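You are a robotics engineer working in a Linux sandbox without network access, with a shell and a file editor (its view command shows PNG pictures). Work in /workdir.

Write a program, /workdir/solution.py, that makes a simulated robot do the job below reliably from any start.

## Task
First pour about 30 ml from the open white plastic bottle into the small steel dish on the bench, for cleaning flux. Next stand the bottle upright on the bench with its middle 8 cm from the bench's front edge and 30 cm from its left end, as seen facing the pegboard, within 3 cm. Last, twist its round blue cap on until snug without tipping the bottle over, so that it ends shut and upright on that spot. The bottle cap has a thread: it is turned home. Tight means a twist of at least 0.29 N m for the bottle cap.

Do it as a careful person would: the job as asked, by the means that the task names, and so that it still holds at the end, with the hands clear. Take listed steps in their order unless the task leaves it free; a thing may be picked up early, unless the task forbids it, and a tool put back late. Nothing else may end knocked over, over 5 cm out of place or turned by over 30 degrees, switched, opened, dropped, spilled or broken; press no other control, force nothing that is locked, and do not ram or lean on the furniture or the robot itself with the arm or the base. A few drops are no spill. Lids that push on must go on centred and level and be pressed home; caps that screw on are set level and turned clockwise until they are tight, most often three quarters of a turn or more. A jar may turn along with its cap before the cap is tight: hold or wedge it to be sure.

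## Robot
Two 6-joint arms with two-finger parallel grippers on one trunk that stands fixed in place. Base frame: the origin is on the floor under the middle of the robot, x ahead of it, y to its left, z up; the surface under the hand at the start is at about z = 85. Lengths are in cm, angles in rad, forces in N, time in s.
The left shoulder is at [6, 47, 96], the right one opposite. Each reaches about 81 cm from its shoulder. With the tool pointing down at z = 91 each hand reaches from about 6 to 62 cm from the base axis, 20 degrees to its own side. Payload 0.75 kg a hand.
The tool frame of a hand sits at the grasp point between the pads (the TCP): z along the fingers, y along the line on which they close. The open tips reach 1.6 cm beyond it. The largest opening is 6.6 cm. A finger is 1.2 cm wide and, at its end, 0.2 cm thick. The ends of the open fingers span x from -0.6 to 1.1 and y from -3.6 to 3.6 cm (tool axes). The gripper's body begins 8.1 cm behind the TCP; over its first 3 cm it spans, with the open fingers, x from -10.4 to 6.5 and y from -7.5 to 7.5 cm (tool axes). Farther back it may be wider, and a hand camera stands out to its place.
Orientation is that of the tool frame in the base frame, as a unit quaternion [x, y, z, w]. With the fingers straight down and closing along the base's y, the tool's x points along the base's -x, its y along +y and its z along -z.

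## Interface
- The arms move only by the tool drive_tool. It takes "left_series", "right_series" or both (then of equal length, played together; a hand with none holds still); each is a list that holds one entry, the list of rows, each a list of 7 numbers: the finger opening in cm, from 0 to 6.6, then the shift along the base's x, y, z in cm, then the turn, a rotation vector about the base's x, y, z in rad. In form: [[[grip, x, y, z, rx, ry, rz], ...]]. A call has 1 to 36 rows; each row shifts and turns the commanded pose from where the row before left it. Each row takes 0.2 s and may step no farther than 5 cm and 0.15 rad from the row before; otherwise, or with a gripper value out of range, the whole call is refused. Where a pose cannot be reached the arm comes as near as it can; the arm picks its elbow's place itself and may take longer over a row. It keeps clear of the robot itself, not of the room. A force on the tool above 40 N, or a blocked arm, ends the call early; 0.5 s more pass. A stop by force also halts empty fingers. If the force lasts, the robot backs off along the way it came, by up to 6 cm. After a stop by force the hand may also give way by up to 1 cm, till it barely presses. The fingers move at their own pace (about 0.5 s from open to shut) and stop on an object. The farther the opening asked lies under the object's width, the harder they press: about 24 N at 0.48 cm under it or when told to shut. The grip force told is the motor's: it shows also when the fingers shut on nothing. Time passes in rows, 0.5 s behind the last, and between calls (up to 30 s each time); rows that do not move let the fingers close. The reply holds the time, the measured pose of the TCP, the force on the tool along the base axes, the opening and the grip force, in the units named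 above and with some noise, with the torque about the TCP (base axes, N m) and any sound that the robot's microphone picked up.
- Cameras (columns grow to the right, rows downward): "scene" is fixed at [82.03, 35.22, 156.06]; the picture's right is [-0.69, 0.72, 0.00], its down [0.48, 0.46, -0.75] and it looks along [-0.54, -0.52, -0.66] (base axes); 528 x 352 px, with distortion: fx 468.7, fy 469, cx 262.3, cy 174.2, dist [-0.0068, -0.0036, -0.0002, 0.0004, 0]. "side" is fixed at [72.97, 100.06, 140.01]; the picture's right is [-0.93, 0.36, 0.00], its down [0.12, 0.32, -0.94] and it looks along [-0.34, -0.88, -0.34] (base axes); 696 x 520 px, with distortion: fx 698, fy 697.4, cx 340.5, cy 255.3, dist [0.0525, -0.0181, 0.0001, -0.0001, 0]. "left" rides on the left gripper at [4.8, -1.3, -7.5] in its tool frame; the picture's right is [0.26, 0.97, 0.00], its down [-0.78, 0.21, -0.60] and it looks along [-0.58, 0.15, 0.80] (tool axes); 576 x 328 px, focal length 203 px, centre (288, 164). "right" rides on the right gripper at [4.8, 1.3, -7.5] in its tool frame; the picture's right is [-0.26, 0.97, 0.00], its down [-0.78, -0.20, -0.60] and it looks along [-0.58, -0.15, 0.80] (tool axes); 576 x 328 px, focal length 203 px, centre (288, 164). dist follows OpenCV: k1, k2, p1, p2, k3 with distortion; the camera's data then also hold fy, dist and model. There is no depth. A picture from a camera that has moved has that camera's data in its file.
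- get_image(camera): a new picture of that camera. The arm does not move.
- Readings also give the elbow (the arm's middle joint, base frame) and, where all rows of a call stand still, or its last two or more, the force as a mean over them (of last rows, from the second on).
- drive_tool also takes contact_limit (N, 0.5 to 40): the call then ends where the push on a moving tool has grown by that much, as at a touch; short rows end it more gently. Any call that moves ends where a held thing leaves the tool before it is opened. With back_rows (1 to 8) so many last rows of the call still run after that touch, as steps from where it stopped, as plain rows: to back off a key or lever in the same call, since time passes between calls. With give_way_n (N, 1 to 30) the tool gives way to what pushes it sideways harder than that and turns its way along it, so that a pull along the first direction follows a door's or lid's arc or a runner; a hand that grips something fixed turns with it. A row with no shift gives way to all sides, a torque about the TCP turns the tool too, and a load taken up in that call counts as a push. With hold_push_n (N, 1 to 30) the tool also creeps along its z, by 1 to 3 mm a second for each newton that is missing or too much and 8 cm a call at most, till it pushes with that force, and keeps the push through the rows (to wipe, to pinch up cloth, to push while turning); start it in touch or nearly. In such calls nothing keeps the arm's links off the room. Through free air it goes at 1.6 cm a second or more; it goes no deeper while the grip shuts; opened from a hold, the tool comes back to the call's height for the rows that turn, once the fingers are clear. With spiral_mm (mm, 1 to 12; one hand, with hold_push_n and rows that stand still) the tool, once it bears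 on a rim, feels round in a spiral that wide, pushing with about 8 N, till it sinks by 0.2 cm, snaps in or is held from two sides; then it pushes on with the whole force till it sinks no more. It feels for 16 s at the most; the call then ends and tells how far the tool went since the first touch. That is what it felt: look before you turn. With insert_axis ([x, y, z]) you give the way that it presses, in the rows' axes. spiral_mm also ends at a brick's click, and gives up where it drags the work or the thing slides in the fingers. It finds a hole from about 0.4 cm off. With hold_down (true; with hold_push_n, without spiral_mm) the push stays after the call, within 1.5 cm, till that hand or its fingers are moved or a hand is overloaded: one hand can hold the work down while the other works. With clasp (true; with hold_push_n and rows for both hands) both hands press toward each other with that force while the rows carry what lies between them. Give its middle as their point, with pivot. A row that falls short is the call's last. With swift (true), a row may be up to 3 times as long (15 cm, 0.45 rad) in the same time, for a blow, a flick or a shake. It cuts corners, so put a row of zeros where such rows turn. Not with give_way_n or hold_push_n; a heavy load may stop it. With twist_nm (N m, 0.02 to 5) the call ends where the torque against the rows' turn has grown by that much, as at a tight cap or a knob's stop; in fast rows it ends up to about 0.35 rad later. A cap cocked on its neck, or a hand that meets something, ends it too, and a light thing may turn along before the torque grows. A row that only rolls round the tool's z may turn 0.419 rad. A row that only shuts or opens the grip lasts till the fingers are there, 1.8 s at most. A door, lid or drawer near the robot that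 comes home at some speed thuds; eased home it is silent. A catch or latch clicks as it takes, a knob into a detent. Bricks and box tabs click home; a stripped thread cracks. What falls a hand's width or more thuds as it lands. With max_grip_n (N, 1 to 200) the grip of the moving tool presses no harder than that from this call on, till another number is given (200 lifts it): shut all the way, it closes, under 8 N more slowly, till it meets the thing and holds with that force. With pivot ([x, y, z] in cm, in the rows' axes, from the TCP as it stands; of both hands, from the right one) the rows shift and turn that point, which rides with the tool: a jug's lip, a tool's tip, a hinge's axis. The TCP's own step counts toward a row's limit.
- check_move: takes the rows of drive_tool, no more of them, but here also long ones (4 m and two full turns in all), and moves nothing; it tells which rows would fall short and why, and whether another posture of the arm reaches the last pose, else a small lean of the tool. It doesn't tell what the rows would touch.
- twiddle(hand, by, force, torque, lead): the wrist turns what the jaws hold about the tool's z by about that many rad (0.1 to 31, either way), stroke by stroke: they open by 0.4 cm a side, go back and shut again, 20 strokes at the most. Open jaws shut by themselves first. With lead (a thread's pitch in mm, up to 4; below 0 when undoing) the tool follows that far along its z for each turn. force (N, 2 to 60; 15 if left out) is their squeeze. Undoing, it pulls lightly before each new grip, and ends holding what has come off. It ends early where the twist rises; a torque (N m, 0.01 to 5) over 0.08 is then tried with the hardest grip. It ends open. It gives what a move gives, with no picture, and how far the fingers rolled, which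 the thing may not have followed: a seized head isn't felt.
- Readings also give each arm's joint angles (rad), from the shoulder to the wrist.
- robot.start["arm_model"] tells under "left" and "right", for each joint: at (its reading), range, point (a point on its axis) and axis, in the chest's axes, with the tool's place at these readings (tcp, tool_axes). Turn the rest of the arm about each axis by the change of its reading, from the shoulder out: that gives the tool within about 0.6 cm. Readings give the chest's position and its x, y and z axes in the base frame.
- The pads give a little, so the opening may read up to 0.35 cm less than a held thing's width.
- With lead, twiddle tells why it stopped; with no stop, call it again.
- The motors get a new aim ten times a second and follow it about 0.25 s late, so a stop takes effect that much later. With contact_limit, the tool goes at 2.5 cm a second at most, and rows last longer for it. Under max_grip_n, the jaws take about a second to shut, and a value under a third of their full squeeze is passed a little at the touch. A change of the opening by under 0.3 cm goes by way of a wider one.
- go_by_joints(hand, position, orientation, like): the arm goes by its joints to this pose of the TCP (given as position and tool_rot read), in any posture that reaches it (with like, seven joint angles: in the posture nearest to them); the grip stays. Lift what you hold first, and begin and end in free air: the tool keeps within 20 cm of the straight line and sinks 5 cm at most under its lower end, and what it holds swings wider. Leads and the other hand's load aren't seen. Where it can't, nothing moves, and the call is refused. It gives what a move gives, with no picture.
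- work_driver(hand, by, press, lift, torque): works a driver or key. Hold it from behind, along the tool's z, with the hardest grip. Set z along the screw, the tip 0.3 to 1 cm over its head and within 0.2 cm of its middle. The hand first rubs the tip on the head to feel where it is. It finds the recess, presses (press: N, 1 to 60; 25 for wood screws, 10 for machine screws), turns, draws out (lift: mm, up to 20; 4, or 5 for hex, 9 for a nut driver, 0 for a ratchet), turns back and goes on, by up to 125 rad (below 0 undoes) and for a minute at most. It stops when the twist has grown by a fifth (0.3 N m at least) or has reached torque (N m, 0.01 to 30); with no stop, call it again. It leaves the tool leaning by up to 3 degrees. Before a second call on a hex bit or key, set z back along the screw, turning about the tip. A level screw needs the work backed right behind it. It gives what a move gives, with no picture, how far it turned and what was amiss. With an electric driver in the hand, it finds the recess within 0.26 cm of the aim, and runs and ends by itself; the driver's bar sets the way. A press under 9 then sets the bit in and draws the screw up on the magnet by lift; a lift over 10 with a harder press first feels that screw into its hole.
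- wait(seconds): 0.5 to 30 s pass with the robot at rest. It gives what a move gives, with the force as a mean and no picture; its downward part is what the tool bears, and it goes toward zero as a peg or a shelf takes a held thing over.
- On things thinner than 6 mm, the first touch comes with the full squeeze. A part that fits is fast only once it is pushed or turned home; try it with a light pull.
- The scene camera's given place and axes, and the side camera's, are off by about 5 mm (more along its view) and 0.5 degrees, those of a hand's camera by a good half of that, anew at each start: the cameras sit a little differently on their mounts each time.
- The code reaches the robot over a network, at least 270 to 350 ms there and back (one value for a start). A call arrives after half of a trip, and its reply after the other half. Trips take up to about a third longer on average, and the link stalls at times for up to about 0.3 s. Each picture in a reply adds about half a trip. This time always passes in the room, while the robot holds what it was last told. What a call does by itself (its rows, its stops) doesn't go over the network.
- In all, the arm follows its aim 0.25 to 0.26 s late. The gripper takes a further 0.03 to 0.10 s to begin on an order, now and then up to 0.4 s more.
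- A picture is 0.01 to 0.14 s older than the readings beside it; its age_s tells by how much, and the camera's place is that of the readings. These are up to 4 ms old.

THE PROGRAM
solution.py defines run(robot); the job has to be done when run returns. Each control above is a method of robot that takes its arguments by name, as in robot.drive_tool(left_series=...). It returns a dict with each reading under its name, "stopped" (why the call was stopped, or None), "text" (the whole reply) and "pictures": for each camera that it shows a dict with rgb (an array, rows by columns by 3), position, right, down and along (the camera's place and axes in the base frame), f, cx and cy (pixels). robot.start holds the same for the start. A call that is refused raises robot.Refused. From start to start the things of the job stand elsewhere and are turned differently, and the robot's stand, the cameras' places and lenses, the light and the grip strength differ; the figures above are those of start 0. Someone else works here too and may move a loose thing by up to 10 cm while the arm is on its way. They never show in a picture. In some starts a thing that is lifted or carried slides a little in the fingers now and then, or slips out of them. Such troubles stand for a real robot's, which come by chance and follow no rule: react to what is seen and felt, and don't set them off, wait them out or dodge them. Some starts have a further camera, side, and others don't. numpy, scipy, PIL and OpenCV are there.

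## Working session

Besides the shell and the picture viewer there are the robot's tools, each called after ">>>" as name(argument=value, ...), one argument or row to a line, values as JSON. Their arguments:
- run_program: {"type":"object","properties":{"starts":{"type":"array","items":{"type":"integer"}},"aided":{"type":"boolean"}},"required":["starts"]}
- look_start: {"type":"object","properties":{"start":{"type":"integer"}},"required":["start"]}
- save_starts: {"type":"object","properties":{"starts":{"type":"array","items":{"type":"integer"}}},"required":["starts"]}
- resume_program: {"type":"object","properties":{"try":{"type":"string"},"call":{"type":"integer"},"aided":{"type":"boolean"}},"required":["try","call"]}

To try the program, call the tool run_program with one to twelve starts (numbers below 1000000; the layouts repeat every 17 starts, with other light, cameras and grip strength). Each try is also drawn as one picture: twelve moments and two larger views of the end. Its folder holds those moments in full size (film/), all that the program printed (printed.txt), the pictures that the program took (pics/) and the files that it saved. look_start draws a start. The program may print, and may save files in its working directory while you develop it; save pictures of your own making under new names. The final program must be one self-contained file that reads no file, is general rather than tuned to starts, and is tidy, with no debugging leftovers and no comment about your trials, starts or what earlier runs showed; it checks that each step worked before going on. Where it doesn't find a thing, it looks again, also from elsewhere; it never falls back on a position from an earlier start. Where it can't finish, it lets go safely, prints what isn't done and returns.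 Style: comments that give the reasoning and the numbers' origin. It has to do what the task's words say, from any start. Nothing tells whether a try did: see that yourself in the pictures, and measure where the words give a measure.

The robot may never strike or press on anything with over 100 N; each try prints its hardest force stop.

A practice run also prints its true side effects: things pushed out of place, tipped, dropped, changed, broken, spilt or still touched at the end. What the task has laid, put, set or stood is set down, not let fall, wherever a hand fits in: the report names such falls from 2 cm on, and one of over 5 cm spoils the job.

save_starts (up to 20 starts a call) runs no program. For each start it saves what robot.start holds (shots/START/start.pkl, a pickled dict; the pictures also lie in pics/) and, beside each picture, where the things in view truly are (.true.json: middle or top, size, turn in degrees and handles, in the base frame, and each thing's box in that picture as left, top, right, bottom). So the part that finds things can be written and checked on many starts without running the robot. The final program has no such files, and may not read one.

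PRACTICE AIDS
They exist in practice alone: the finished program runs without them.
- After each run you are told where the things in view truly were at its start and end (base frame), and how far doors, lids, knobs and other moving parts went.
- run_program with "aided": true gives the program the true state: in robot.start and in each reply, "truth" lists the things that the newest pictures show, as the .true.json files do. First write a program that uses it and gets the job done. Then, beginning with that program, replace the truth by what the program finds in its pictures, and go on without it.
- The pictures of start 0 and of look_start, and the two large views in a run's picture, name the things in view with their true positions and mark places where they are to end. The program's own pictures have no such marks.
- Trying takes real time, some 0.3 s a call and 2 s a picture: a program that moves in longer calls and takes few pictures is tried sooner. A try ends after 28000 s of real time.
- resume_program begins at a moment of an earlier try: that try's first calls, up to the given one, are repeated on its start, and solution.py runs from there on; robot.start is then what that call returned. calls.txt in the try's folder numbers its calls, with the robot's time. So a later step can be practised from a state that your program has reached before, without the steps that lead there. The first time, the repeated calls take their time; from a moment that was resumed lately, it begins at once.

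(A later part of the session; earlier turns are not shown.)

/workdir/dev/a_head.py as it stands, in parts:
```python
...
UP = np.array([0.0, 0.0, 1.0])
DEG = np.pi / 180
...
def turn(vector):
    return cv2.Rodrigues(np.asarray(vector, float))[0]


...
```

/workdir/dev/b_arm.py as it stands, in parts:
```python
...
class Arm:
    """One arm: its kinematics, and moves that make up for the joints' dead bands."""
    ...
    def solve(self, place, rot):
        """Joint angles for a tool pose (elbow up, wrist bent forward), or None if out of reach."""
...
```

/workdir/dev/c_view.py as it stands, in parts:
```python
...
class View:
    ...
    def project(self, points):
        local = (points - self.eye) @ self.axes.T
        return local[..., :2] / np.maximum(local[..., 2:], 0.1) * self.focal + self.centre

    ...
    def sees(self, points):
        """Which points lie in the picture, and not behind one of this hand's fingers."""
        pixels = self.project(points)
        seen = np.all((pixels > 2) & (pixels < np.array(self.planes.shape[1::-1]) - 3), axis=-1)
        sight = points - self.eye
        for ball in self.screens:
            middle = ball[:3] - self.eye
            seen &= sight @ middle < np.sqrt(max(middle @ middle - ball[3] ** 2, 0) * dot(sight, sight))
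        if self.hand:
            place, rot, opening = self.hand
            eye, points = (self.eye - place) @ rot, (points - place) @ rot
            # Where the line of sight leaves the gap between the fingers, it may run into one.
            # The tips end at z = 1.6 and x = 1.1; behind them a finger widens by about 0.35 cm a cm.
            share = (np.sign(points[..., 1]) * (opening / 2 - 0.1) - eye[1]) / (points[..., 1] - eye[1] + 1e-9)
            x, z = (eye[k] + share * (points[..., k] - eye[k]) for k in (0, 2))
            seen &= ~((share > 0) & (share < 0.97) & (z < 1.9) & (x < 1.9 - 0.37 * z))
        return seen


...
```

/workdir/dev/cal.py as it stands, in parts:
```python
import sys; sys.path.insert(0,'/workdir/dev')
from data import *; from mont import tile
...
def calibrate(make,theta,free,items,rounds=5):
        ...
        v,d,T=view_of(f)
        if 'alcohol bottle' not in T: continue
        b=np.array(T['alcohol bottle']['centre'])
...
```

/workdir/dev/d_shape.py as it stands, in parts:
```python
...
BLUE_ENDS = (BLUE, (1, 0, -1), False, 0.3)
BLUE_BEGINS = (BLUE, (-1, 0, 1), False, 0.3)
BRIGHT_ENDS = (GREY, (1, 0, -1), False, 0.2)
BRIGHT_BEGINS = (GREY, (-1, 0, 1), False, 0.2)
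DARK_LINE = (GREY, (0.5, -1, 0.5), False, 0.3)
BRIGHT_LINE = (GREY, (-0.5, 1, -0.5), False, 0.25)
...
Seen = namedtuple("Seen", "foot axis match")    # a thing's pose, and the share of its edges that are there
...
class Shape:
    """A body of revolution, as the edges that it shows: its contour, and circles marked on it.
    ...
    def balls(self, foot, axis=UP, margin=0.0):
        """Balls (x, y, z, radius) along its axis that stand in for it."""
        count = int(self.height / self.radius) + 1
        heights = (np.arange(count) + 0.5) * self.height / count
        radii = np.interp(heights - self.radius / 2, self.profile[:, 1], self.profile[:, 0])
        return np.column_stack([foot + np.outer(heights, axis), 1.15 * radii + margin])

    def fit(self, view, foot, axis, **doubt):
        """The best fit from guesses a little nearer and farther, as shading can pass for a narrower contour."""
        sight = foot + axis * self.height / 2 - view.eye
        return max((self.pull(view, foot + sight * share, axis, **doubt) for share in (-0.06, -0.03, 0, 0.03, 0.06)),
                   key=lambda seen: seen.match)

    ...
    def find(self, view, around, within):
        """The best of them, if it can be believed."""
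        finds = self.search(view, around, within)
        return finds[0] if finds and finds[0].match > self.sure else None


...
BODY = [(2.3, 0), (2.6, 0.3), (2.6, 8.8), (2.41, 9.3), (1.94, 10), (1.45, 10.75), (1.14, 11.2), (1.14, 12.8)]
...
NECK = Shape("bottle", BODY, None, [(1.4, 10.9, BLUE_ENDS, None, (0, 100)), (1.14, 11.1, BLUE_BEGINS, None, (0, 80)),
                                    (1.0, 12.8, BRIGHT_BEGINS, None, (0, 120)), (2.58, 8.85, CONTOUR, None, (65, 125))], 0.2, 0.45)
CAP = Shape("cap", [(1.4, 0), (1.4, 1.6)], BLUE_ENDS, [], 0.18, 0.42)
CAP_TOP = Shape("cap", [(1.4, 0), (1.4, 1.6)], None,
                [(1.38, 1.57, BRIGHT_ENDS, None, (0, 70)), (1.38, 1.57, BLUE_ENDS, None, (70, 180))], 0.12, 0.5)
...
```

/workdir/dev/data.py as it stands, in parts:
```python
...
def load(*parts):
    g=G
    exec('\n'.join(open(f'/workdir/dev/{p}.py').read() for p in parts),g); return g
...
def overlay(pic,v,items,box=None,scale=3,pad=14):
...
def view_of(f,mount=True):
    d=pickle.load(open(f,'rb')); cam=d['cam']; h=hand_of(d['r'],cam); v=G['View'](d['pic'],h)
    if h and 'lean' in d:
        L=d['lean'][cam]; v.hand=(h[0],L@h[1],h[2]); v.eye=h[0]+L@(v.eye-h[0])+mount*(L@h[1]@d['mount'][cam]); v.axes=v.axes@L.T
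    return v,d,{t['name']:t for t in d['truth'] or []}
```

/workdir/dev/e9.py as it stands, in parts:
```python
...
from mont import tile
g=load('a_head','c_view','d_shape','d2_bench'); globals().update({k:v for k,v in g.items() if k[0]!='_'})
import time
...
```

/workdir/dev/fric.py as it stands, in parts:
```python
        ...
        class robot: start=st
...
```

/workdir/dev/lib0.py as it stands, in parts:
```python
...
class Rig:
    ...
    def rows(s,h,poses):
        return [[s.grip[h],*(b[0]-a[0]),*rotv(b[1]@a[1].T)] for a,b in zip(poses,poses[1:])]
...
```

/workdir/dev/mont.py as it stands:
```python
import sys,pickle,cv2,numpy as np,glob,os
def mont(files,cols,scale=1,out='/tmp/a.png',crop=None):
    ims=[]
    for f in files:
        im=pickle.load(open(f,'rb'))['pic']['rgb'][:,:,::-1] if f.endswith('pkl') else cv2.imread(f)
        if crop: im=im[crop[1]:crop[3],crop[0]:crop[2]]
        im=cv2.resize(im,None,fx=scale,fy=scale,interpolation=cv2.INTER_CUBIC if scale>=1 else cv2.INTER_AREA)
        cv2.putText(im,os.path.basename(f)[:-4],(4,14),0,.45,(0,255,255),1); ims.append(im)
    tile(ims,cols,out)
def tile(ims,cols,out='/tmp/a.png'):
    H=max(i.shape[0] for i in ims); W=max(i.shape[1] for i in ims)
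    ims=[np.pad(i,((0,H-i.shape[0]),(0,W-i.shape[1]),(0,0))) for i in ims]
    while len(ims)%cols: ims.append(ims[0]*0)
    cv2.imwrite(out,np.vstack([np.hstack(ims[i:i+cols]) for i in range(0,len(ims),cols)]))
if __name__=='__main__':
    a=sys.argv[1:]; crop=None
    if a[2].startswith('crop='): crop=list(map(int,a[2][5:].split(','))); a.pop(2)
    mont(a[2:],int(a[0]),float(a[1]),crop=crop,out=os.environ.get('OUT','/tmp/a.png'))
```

View /tmp/a.png

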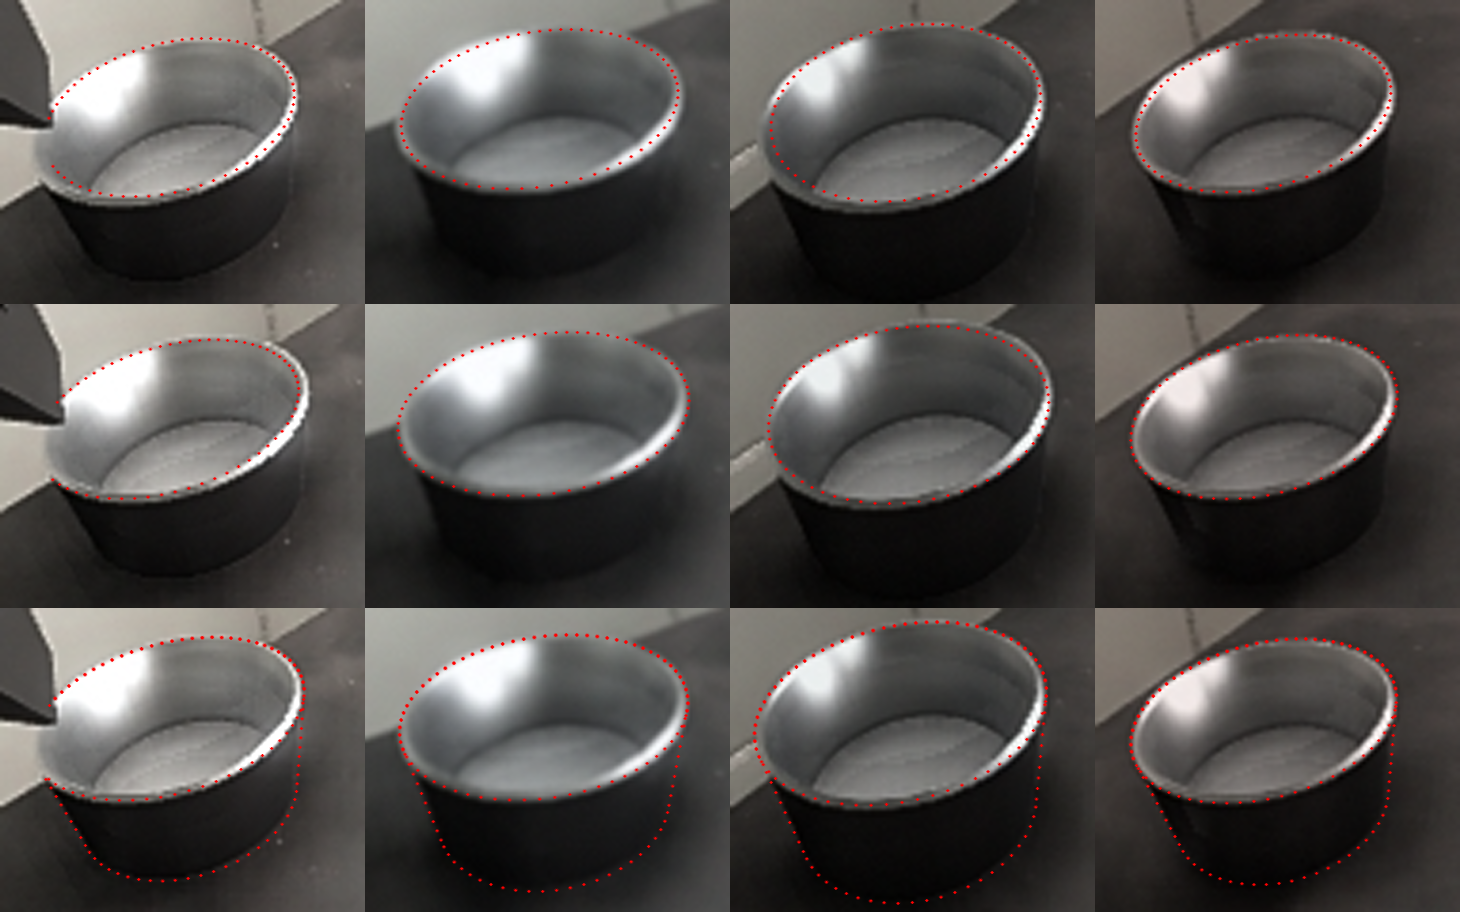

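```bash
cd /workdir && rm -f /tmp/a.png; ls runs/020_start3/p0[4-6]* | xargs -n1 basename | tr '\n' ' '; python3 dev/mont.py 4 2.3 crop=210,20,360,200 runs/020_start3/p046* runs/020_start3/p047* runs/020_start3/p048* runs/020_start3/p050* runs/020_start3/p053* runs/020_start3/p059* runs/020_start3/p067* runs/019_start0/p050*; OUT=/tmp/b.png python3 dev/mont.py 2 3.5 crop=190,190,360,328 runs/020_start3/p049* runs/020_start3/p052*
```

```text
p040_right_cap.pkl p041_left_steady.pkl p042_left_steady.pkl p043_left_steady.pkl p044_left_steady.pkl p045_left_steady.pkl p046_right_high.pkl p047_right_high.pkl p048_right_hover.pkl p049_left_hover.pkl p050_right_rim.pkl p051_right_hover.pkl p052_left_hover.pkl p053_right_rim.pkl p054_right_hover.pkl p055_right_rim.pkl p056_right_hover.pkl p057_right_rim.pkl p058_right_hover.pkl p059_right_rim.pkl p060_right_hover.pkl p061_right_rim.pkl p062_right_hover.pkl p063_right_rim.pkl p064_right_hover.pkl p065_right_rim.pkl p066_right_hover.pkl p067_right_rim.pkl p068_right_high.pkl 
```

View /tmp/a.png

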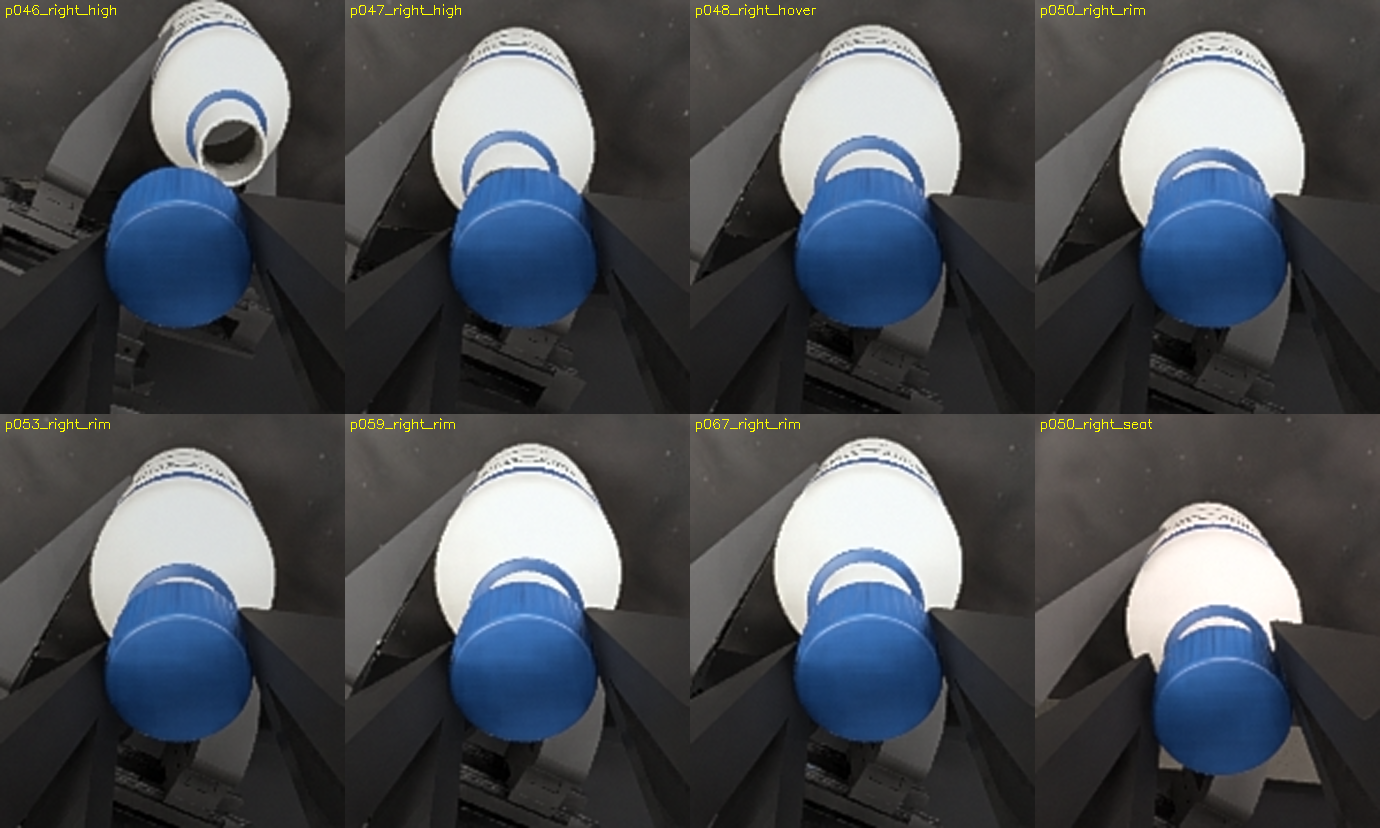

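View /tmp/b.png

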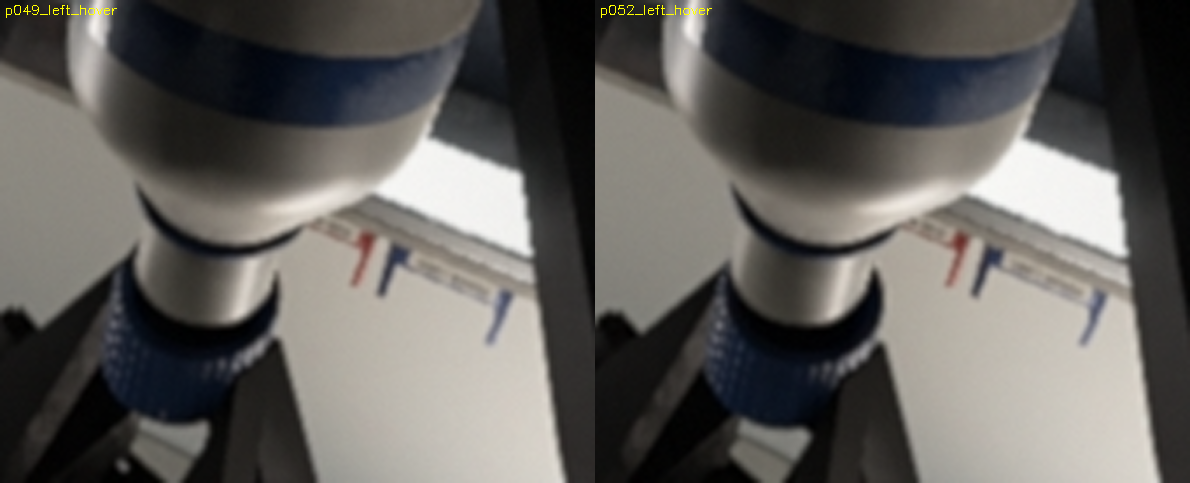

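```bash
cd /workdir && cat dev/cal.py; rm -f /tmp/a.png; python3 - <<'E'
import sys; sys.path.insert(0,'/workdir/dev')
from data import *
from mont import tile
g=load('a_head','c_view','d_shape','d2_bench'); globals().update({k:v for k,v in g.items() if k[0]!='_'})
TOP=Shape('b',BODY,BRIGHT_ENDS,[(1.4,10.9,BLUE_ENDS,None,(0,100)),(1.14,11.1,BLUE_BEGINS,None,(0,80)),(1.0,12.8,BRIGHT_BEGINS,None,(0,120))],.2,.4)
ims=[]
for f in ['runs/020_start3/p046_right_high.pkl','runs/020_start3/p067_right_rim.pkl','runs/019_start0/p048_right_seat.pkl']:
    v,d,T=view_of(f); cap=Seen(*d['held']['right']); v.screens=list(CAP.balls(cap.foot,cap.axis,margin=0.0))
    s=NECK.find(v,np.array(T['alcohol bottle']['centre']),4); s=TOP.fit(v,s.foot+(s.axis-UP)*11.5,UP,reach=.4)
    print(v.focal,s.foot,s.axis[:2]/DEG,s.match,T['alcohol bottle'])
    p=v.project(s.foot+s.axis*9); box=np.array([p[0]-42,max(0,p[1]-55),p[0]+42,p[1]+110]).astype(int)
    ims.append(overlay(d['pic'],v,[(TOP,s),(CAP_TOP,cap),(CAP,cap)],box,6))
tile(ims,3)
E
```

```text
import sys; sys.path.insert(0,'/workdir/dev')
from data import *; from mont import tile
globals().update(load('a_head','c_view','d_shape'))
np.set_printoptions(suppress=True,linewidth=200,precision=3)
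def best(sh,v,s,**kw):
    ray=s.foot+s.axis*sh.height/2-v.eye
    return max((sh.fit(v,s.foot+ray*k,s.axis,**kw) for k in(-.06,-.03,0,.03,.06)),key=lambda x:x.match)
def gaps(sh,v,s,window=2.):
    o=Outline(sh.edges,v,s.foot[None],s.axis)
    offsets=np.arange(-int(4*window)-1,int(4*window)+2)/4
    st=o.strength(v.planes,1.5,offsets[:,None,None,None]); b,h,a,offsets=st[:-2],st[1:-1],st[2:],offsets[1:-1]
    merit=np.where((h>=b)&(h>a),h,0); k=np.argmax(merit,0),np.arange(h.shape[1])
    return o,offsets[k[0]],np.tanh(np.maximum(merit[k],0))*o.seen[0]
def calibrate(make,theta,free,items,rounds=5):
    theta=np.array(theta,float)
    for it in range(rounds):
        sh=make(theta); D=[]
        for j in free:
            t=theta.copy(); t[j]+=1e-6; e=make(t).edges; D.append(np.c_[e['r']-sh.edges['r'],e['z']-sh.edges['z']]*1e6)
        D=np.array(D); key={e.tobytes():i for i,e in enumerate(sh.edges)}
        H=np.eye(len(free))*30; g=np.zeros(len(free)); M=[]
        for n,(v,s) in enumerate(items):
            s=best(sh,v,s,reach=.3); items[n]=(v,s); M.append(s.match)
            if s.match<.3: continue
            o,gap,w=gaps(sh,v,s); idx=[key[e.tobytes()] for e in o.edges]; mid=s.foot+s.axis*sh.height/2
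            rad=o.points[0]-s.foot; rad-=np.outer(rad@s.axis,s.axis); rad/=np.linalg.norm(rad,axis=1,keepdims=True)
            Jt=(D[:,idx,0]*dot(o.gain[0],rad)+D[:,idx,1]*(o.gain[0]@s.axis)).T
            Jp=np.hstack([o.gain[0],np.cross(o.points[0]-mid,o.gain[0])]); w=w/(1+(gap/1.2)**2)**2
            A=Jp.T*w@Jp+np.eye(6)*.1; Bm=Jp.T*w@Jt; S=np.linalg.solve(A,np.c_[Bm,Jp.T*w@gap])
            H+=Jt.T*w@Jt-Bm.T@S[:,:-1]; g+=Jt.T*w@gap-Bm.T@S[:,-1]
        theta[free]+=np.linalg.solve(H,g)*1.3; print(np.mean(M).round(3),np.min(M).round(2),theta,flush=True)
    print('sd',np.sqrt(np.diag(np.linalg.inv(H))))
    return theta
if __name__=='__main__':
    items=[];F=[]
    for f in sorted(glob.glob('runs/007_*/p*left_pre*')+glob.glob('runs/005_*/p*left*')+glob.glob('runs/010_*/p*left_[gp]*')):
        v,d,T=view_of(f)
        if 'alcohol bottle' not in T: continue
        b=np.array(T['alcohol bottle']['centre'])
        if b[2]>92: continue
        r=BOTTLE.search(v,b,4)
        if r: items.append((v,r[0])); F.append(f)
    pickle.dump((F,[tuple(s) for v,s in items]),open('/tmp/left_items.pkl','wb')); print(len(F))
    def make(t): return Shape('b',[(t[0],0),(2.6,.3),(2.6,t[1]),(t[2],9.3),(t[3],10.0),(t[4],10.75),(t[5],11.2),(t[5],12.8)],CONTOUR,
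        [(2.6,t[6],BLUE_BEGINS,(1,0),ROUND),(2.6,t[7],BLUE_ENDS,(1,0),ROUND),(1.38,t[8],(GREY,(.5,-1,.5),False,.3),(1,0),ROUND)],.4)
    t=calibrate(make,[2.45,8.71,2.35,1.89,1.38,1.13,6.75,7.7,11.0],list(range(9)),items,6)
    pickle.dump((F,[tuple(s) for v,s in items]),open('/tmp/left_items.pkl','wb'))
[203.4 203.4] [30.99459761 -6.63706138 86.12678453] [-1.58932504 -0.24219052] 0.5017162451439869 {'name': 'alcohol bottle', 'centre': [30.0, -5.5, 91.4], 'size': [5.2, 5.2, 12.8], 'yaw': 117.0, 'tilt': 0, 'foot_top_z': [85.0, 97.8]}
[203.4 203.4] [30.44326429 -6.34252424 85.86724173] [-1.87914827  0.23957921] 0.49966323310609184 {'name': 'alcohol bottle', 'centre': [30.0, -5.4, 91.4], 'size': [5.2, 5.2, 12.8], 'yaw': 117.0, 'tilt': 0, 'foot_top_z': [85.0, 97.8]}
[203.4 203.4] [35.00384515 -8.72316218 84.93479886] [ 0.38337509 -1.16996776] 0.6574375596795959 {'name': 'alcohol bottle', 'centre': [34.8, -9.5, 91.4], 'size': [5.2, 5.2, 12.8], 'yaw': 79.0, 'tilt': 0, 'foot_top_z': [85.0, 97.8]}
```

View /tmp/a.png

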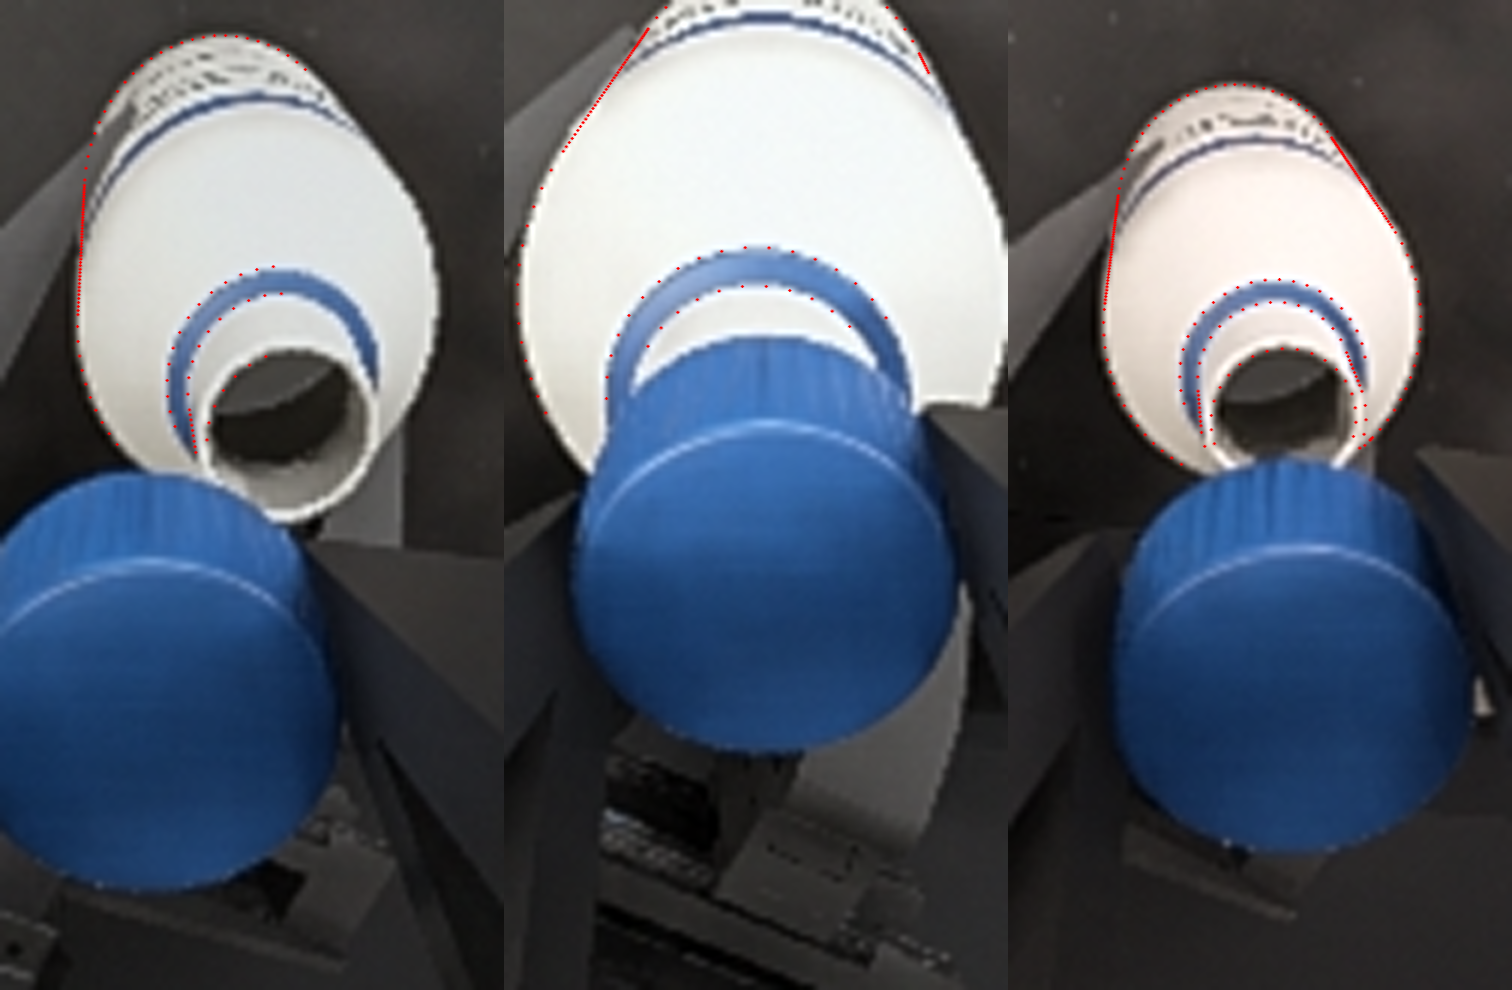

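```bash
cd /workdir && python3 - <<'E'
p='dev/c_view.py'; s=open(p).read()
a=s.index("            # Where the line of sight leaves"); b=s.index("        return seen\n")
s=s[:a]+'''            # The tips end at z = 1.6 and x = 1.1; behind them a finger widens by about 0.35 cm a cm.
            # A line of sight is tested where it passes the tips, or just short of its end.
            share = np.minimum((1.9 - eye[2]) / np.maximum(points[..., 2] - eye[2], 0.1), 0.97)
            x, y, z = (eye[k] + share * (points[..., k] - eye[k]) for k in range(3))
            seen &= (abs(y) < opening / 2 - 0.1) | (x > 1.9 - 0.37 * z)
'''+s[b:]
open(p,'w').write(s)
E
cat > dev/e10.py <<'E'
import sys; sys.path.insert(0,'/workdir/dev')
from cal import *
def top(t): return Shape('b',[(t[0],0),(2.6,.3),(2.6,t[1]),(t[2],9.3),(1.94,10),(1.45,10.75),(1.14,11.2),(1.14,12.8)][:5]+[(1.0,12.8)],BRIGHT_ENDS,
   [(t[3],t[4],BRIGHT_BEGINS,None,(0,100)),(t[5],t[6],BRIGHT_ENDS,None,(0,75)),(t[7],12.8,BRIGHT_BEGINS,None,(0,100)),(2.6,t[8],DARK_LINE,(1,.3),(0,50))],.2,.4)
def held(t): return Shape('c',[(1.4,0),(1.4,1.6)],None,[(t[0],t[1],BRIGHT_LINE,None,(0,65)),(t[2],t[3],BLUE_ENDS,None,(100,180)),(t[4],0,BLUE_ENDS,None,(0,65))],.1,.4)
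if __name__=='__main__':
    F=sorted(glob.glob('runs/020_start3/p*right_[hr]*'))+[f'runs/019_start0/p0{k}_right_seat.pkl' for k in (48,49,50)]
    B=[];C=[]
    t=[2.3,8.8,2.41,1.4,10.9,1.14,11.1,1.0,7.35]; tc=[1.35,1.57,1.38,1.57,1.4]
    for f in F:
        v,d,T=view_of(f); cap=Seen(*d['held']['right']); C.append((view_of(f)[0],cap)); v.screens=list(CAP.balls(cap.foot,cap.axis,margin=-0.1))
        s=NECK.find(v,np.array(T['alcohol bottle']['centre']),4); B.append((v,top(t).fit(v,s.foot+(s.axis-UP)*11.5,UP,reach=.4)))
    t=calibrate(top,t,[0,1,2,3,4,6,7,8],B,4); tc=calibrate(held,tc,[0,1,2,3],C,4)
    for f,(v,b),(_,c) in zip(F,B,C):
        p,R,_=v.hand; m=b.foot+b.axis*12.8
        print(f[-20:-4],m,(b.axis[:2]/DEG).round(1),round(b.match,2),'cap',(c.foot-p)@R,((c.axis@R)[:2]/DEG).round(1),round(c.match,2),'off',((c.foot-m)@R).round(2))
    ims=[]
    for k in (0,19,21,23):
        v,s=B[k]; p=v.project(s.foot+s.axis*9); box=np.array([p[0]-45,max(0,p[1]-55),p[0]+45,p[1]+110]).astype(int)
        ims.append(overlay(pickle.load(open(F[k],'rb'))['pic'],C[k][0],[(top(t),s),(held(tc),C[k][1])],box,4.1))
    tile(ims,4)
E
rm -f /tmp/a.png; python3 dev/e10.py
```

```text
Traceback (most recent call last):
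  File "/workdir/dev/e10.py", line 12, in <module>
    s=NECK.find(v,np.array(T['alcohol bottle']['centre']),4); B.append((v,top(t).fit(v,s.foot+(s.axis-UP)*11.5,UP,reach=.4)))
                                                                                       ^^^^^^
AttributeError: 'NoneType' object has no attribute 'foot'
```

View /tmp/a.png

```text
The path /tmp/a.png does not exist. Please provide a valid path.
```

```bash
cd /workdir && sed -i "s/s=NECK.find(v,np.array(T\['alcohol bottle'\]\['centre'\]),4); B.append/s=top(t).search(v,np.array(T['alcohol bottle']['centre']),4)[0]; B.append/" dev/e10.py && python3 dev/e10.py
```

```text
0.589 0.52 [ 2.3    8.718  2.418  1.368 10.943  1.14  11.194  0.983  7.028]
0.629 0.56 [ 2.3    8.69   2.427  1.369 10.971  1.14  11.178  0.991  7.061]
0.628 0.57 [ 2.3    8.691  2.429  1.367 10.99   1.14  11.202  0.984  7.087]
0.629 0.56 [ 2.3    8.684  2.429  1.369 10.994  1.14  11.194  0.989  7.077]
sd [0.183 0.061 0.019 0.005 0.062 0.063 0.017 0.066]
0.753 0.7 [1.33  1.571 1.364 1.576 1.4  ]
0.765 0.72 [1.336 1.6   1.364 1.575 1.4  ]
0.765 0.72 [1.337 1.595 1.367 1.587 1.4  ]
0.764 0.71 [1.336 1.601 1.367 1.577 1.4  ]
sd [0.019 0.099 0.014 0.065]
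/p046_right_high [30.648 -6.642 98.939] [-1.6  0.1] 0.72 cap [ 0.077 -0.055  1.904] [-2.1  1.5] 0.8 off [ 0.37 -1.63 -5.6 ]
/p047_right_high [30.132 -6.46  98.759] [-1.6  0.1] 0.65 cap [ 0.019 -0.052  1.977] [-1.3  0.7] 0.8 off [ 0.09  0.42 -1.88]
p048_right_hover [30.104 -6.387 98.773] [-1.6  0.2] 0.62 cap [ 0.029 -0.079  1.972] [-1.2  0.8] 0.76 off [-0.08 -0.02 -0.23]
3/p050_right_rim [30.098 -6.341 98.706] [-1.5  0.3] 0.59 cap [ 0.011 -0.085  2.043] [-0.7  1. ] 0.71 off [-0.03  0.11  0.32]
p051_right_hover [30.134 -6.373 98.799] [-1.5  0.3] 0.6 cap [ 0.038 -0.07   1.997] [-1.1  0.8] 0.78 off [ 0.02 -0.15 -0.24]
3/p053_right_rim [30.126 -6.356 98.701] [-1.6  0.2] 0.57 cap [ 0.012 -0.064  2.054] [-0.8  1.5] 0.72 off [ 0.03 -0.04  0.28]
p054_right_hover [30.143 -6.317 98.789] [-1.4  0.3] 0.63 cap [ 0.042 -0.082  1.976] [-1.2  0.9] 0.77 off [-0.21  0.09 -0.38]
3/p055_right_rim [30.077 -6.295 98.732] [-1.5  0.4] 0.6 cap [ 0.036 -0.085  1.985] [-1.1  0.6] 0.75 off [-0.19  0.25  0.32]
p056_right_hover [30.1   -6.327 98.797] [-1.5  0.4] 0.63 cap [ 0.05  -0.057  1.986] [-1.3  0.8] 0.76 off [-0.2   0.12 -0.24]
3/p057_right_rim [30.111 -6.277 98.785] [-1.5  0.3] 0.61 cap [ 0.051 -0.06   1.955] [-1.   0.7] 0.74 off [-0.2   0.16  0.37]
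p058_right_hover [30.174 -6.32  98.829] [-1.4  0.4] 0.62 cap [ 0.056 -0.066  1.991] [-1.3  1. ] 0.77 off [-0.14 -0.06 -0.12]
3/p059_right_rim [30.127 -6.291 98.792] [-1.4  0.4] 0.59 cap [ 0.07  -0.102  1.99 ] [-1.1  1.1] 0.75 off [-0.06 -0.07  0.31]
p060_right_hover [30.112 -6.3   98.831] [-1.5  0.3] 0.63 cap [ 0.071 -0.078  1.975] [-1.2  0.7] 0.76 off [-0.18  0.15 -0.25]
3/p061_right_rim [30.096 -6.301 98.806] [-1.6  0.5] 0.61 cap [ 0.047 -0.068  1.988] [-1.   0.7] 0.74 off [-0.17  0.21  0.33]
p062_right_hover [30.117 -6.307 98.806] [-1.4  0.4] 0.63 cap [ 0.033 -0.034  1.938] [-1.2  0.9] 0.76 off [-0.21  0.15 -0.23]
3/p063_right_rim [30.094 -6.291 98.775] [-1.5  0.3] 0.61 cap [ 0.047 -0.079  2.016] [-1.2  0.7] 0.75 off [-0.24  0.22  0.34]
p064_right_hover [30.126 -6.324 98.85 ] [-1.4  0.4] 0.63 cap [ 0.051 -0.05   1.981] [-1.3  1. ] 0.77 off [-0.22  0.06 -0.29]
3/p065_right_rim [30.114 -6.272 98.746] [-1.4  0.4] 0.6 cap [ 0.044 -0.05   2.003] [-1.   0.8] 0.74 off [-0.18  0.24  0.35]
p066_right_hover [30.122 -6.324 98.818] [-1.5  0.3] 0.63 cap [ 0.046 -0.042  1.981] [-1.3  0.9] 0.77 off [-0.32 -0.1  -0.14]
3/p067_right_rim [30.099 -6.272 98.759] [-1.6  0.4] 0.61 cap [ 0.041 -0.073  1.994] [-1.2  1.1] 0.75 off [-0.3   0.03  0.36]
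/p068_right_high [30.184 -6.405 98.85 ] [-1.5  0.2] 0.71 cap [ 0.099 -0.076  1.943] [-1.8  0.8] 0.82 off [-0.08  0.08 -2.37]
/p048_right_seat [35.145 -8.962 97.818] [ 0.6 -1.1] 0.75 cap [-0.13  -0.05   1.917] [1.3 2.9] 0.82 off [ 0.84  0.19 -6.95]
/p049_right_seat [35.269 -9.156 97.807] [ 0.7 -1.2] 0.71 cap [-0.155 -0.024  1.95 ] [1.3 2.7] 0.82 off [-0.05 -0.05 -2.69]
/p050_right_seat [35.299 -9.199 97.794] [ 0.8 -1.1] 0.56 cap [-0.278 -0.025  2.018] [2.6 3. ] 0.74 off [-0.09 -0.03  0.36]
```

View /tmp/a.png

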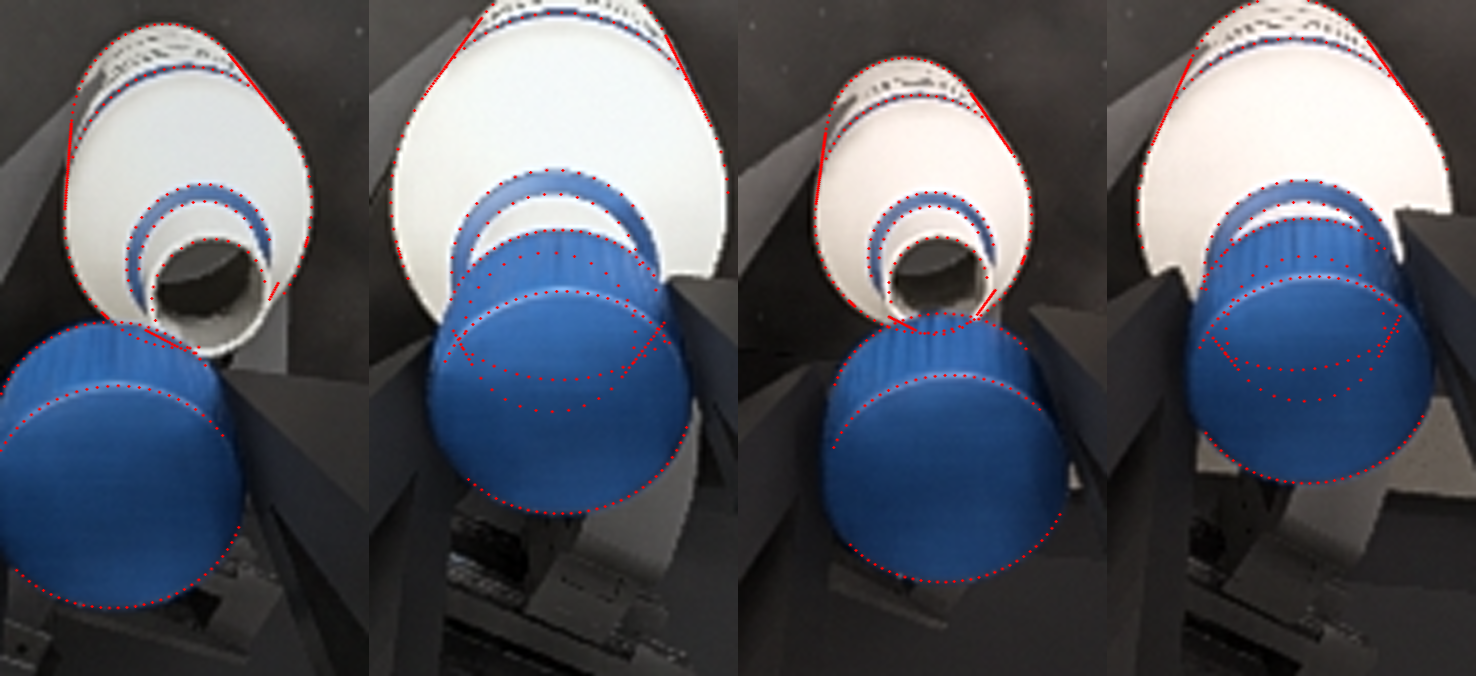

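```bash
cd /workdir && cat > dev/jm.py <<'E'
import sys; sys.path.insert(0,'/workdir/dev')
from data import *
g=load('a_head','c_view','d_shape','d2_bench','b_arm'); globals().update({k:v for k,v in g.items() if k[0]!='_'})
np.set_printoptions(suppress=True,linewidth=200,precision=2)
run,side,a,b=sys.argv[1],sys.argv[2],int(sys.argv[3]),int(sys.argv[4])
st,log=pickle.load(open(f'/workdir/runs/{run}/log.pkl','rb'))
class R: pass
r=R(); r.robot=R(); st['pictures']={side:dict(position=np.zeros(3))}; r.robot.start=st; r.last=st; A=Arm(r,side)
prev=None
for i,(n,kw,x) in enumerate(log):
    r.last=x
    if a<=x['time_s']<=b:
        s=kw.get(side+'_series'); rows=np.array(s[0]) if s else np.zeros((0,7)); q=A.here; p,rot=A.pose
        if prev is not None:
            c=A.solve(prev[1]+rows[:,1:4].sum(0),turn(rows[:,4:].sum(0))@prev[2])
            print(x['time_s'],len(rows),'cmd dq',((c-prev[0])*1000).round(0) if c is not None else None,'got',((q-prev[0])*1000).round(1),'dp',p-prev[1])
        prev=q,p,rot
E
python3 dev/jm.py 020_start3 right 276 328; python3 -c "
import pickle;d=pickle.load(open('/workdir/runs/020_start3/p050_right_rim.pkl','rb'));print([t for t in d['truth'] if 'cap' in t['name']])"
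```

```text
279.2 2 cmd dq [ 19.   0.  36.  -4. -38.  14.] got [ 15.9  -3.9  38.4  -6.6 -37.8  11.2] dp [-0.53  0.33 -0.98]
281.3 6 cmd dq [ -9.   4.  15.   2. -17. -10.] got [ -1.9   3.6  20.   -0.4 -20.3  -6.4] dp [ 0.1  -0.02 -0.77]
283.3 6 cmd dq [-1. -1. -4.  2.  3.  2.] got [-1.3 -0.2 -3.2  3.   0.7  0.9] dp [0.03 0.04 0.11]
285.5 1 cmd dq [ -0.   1.  10.  -0. -10.  -1.] got [-2.5 -1.5  9.5 -0.2 -7.6 -3.5] dp [ 0.08 -0.1  -0.21]
286.6 1 cmd dq [ -0.   2.   9.  -0. -10.  -1.] got [ -0.7  -3.3  15.2   1.6 -16.   -0.4] dp [ 0.   0.  -0.3]
287.6 1 cmd dq [ -0.   3.   9.  -0. -10.  -1.] got [ 0.7 -1.3  2.9 -1.2 -5.9  0.3] dp [ 0.02  0.05 -0.03]
290.0 4 cmd dq [ -0.  -1. -52.   2.  51.  11.] got [ -0.7   1.  -50.7   1.5  53.6   7.5] dp [-0.03 -0.06  1.48]
292.0 6 cmd dq [  5.   7.  23.  -4. -29.  -7.] got [ 10.   18.6  16.2  -4.7 -22.9   0.1] dp [-0.2   0.39 -1.38]
294.1 6 cmd dq [-5. -8. -4.  2.  5. -1.] got [ -5.5 -11.6   1.5   3.2  -3.4  -2.6] dp [ 0.16 -0.11  0.51]
296.2 1 cmd dq [ -0.   0.  10.  -0. -10.  -1.] got [ 0.3 -2.  11.2 -1.4 -7.9  1.2] dp [-0.03 -0.07 -0.24]
297.3 1 cmd dq [ -0.   1.   9.  -0. -10.  -1.] got [-2.3  1.5  7.   1.4 -9.6 -1.4] dp [ 0.1   0.01 -0.28]
298.3 1 cmd dq [ -0.   3.   9.  -0. -10.  -1.] got [ 0.5 -3.5  7.  -1.1 -8.   1.7] dp [ 0.    0.   -0.05]
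300.6 4 cmd dq [ -0.   1. -52.   2.  51.  11.] got [  0.   -3.3 -37.9  -1.3  42.2   4.9] dp [-0.04 -0.11  1.29]
302.6 6 cmd dq [  0.  -3.  34.  -0. -25. -13.] got [  0.9   9.1  24.7   4.6 -18.6 -12.3] dp [-0.15  0.02 -1.15]
304.6 6 cmd dq [-1. -8. -2. -3.  5.  5.] got [  0.1  -5.2 -10.2  -5.3  12.1   3.5] dp [ 0.05 -0.11  0.54]
306.3 1 cmd dq [ -0.   0.  10.  -0. -10.  -1.] got [ -2.   -2.4  12.8  -0.2 -10.3  -0.8] dp [ 0.05 -0.1  -0.27]
307.4 1 cmd dq [ -0.   1.  10.  -0. -10.  -1.] got [-0.7 -0.4  9.1  1.4 -9.9 -1.7] dp [ 0.01  0.01 -0.25]
308.4 1 cmd dq [ -0.   2.   9.  -0. -10.  -1.] got [ -0.1  -6.4  17.    0.3 -16.3   0.3] dp [-0.03 -0.04 -0.21]
309.6 1 cmd dq [ -0.   4.   9.  -0. -10.  -1.] got [ -0.   -6.8  11.7   0.4 -13.3  -1.1] dp [-0.01  0.   -0.03]
311.8 4 cmd dq [ -0.  -5. -51.   1.  51.  11.] got [  0.4  -0.5 -53.9  -1.5  58.3   5. ] dp [-0.04 -0.09  1.64]
313.1 1 cmd dq [  7.  57. -10.   7.   2.   1.] got [ 3.6 30.2 -1.4  3.  -2.   1.4] dp [-0.07  0.31 -1.37]
315.1 6 cmd dq [ -8. -56.  23.  -7. -25.  -8.] got [ -3.6 -11.9   8.2  -2.  -18.6  -4. ] dp [0.26 0.02 0.3 ]
317.1 6 cmd dq [ 1. -4.  4.  0.  4.  2.] got [ 2.4 -1.8  2.9 -0.   1.4  2.5] dp [-0.15 -0.02  0.  ]
319.2 6 cmd dq [-1. -2.  1.  0.  3. -1.] got [-1.2 -3.5  3.9 -1.7  3.9 -1. ] dp [-0.02 -0.19  0.05]
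321.3 6 cmd dq [ 0.  2. -3.  2. -1.  0.] got [-0.3  3.3 -5.3  4.2  3.6  0.2] dp [-0.03  0.08  0.01]
322.9 1 cmd dq [ -0.   1.  10.  -0. -10.  -1.] got [-0.6 -1.   7.2  0.1 -8.9 -1.6] dp [ 0.04  0.01 -0.17]
324.1 1 cmd dq [ -0.   1.   9.  -0. -10.  -1.] got [ -0.3  -0.9  11.1  -0.1 -10.1  -1.6] dp [ 0.   -0.03 -0.29]
325.2 1 cmd dq [ -0.   3.   9.  -0. -10.  -1.] got [ -0.2  -7.9  16.1   0.5 -16.3  -4.1] dp [-0.02 -0.03 -0.11]
326.4 1 cmd dq [ -0.   4.   9.  -0. -10.  -1.] got [  1.7  -5.6  11.2  -2.4 -14.4   1. ] dp [-0.01  0.04 -0.08]
[{'name': 'bottle cap', 'centre': [30.2, -5.5, 98.6], 'size': [2.8, 2.8, 1.6], 'yaw': -85.0, 'tilt': 1, 'foot_top_z': [97.8, 99.5]}]
```

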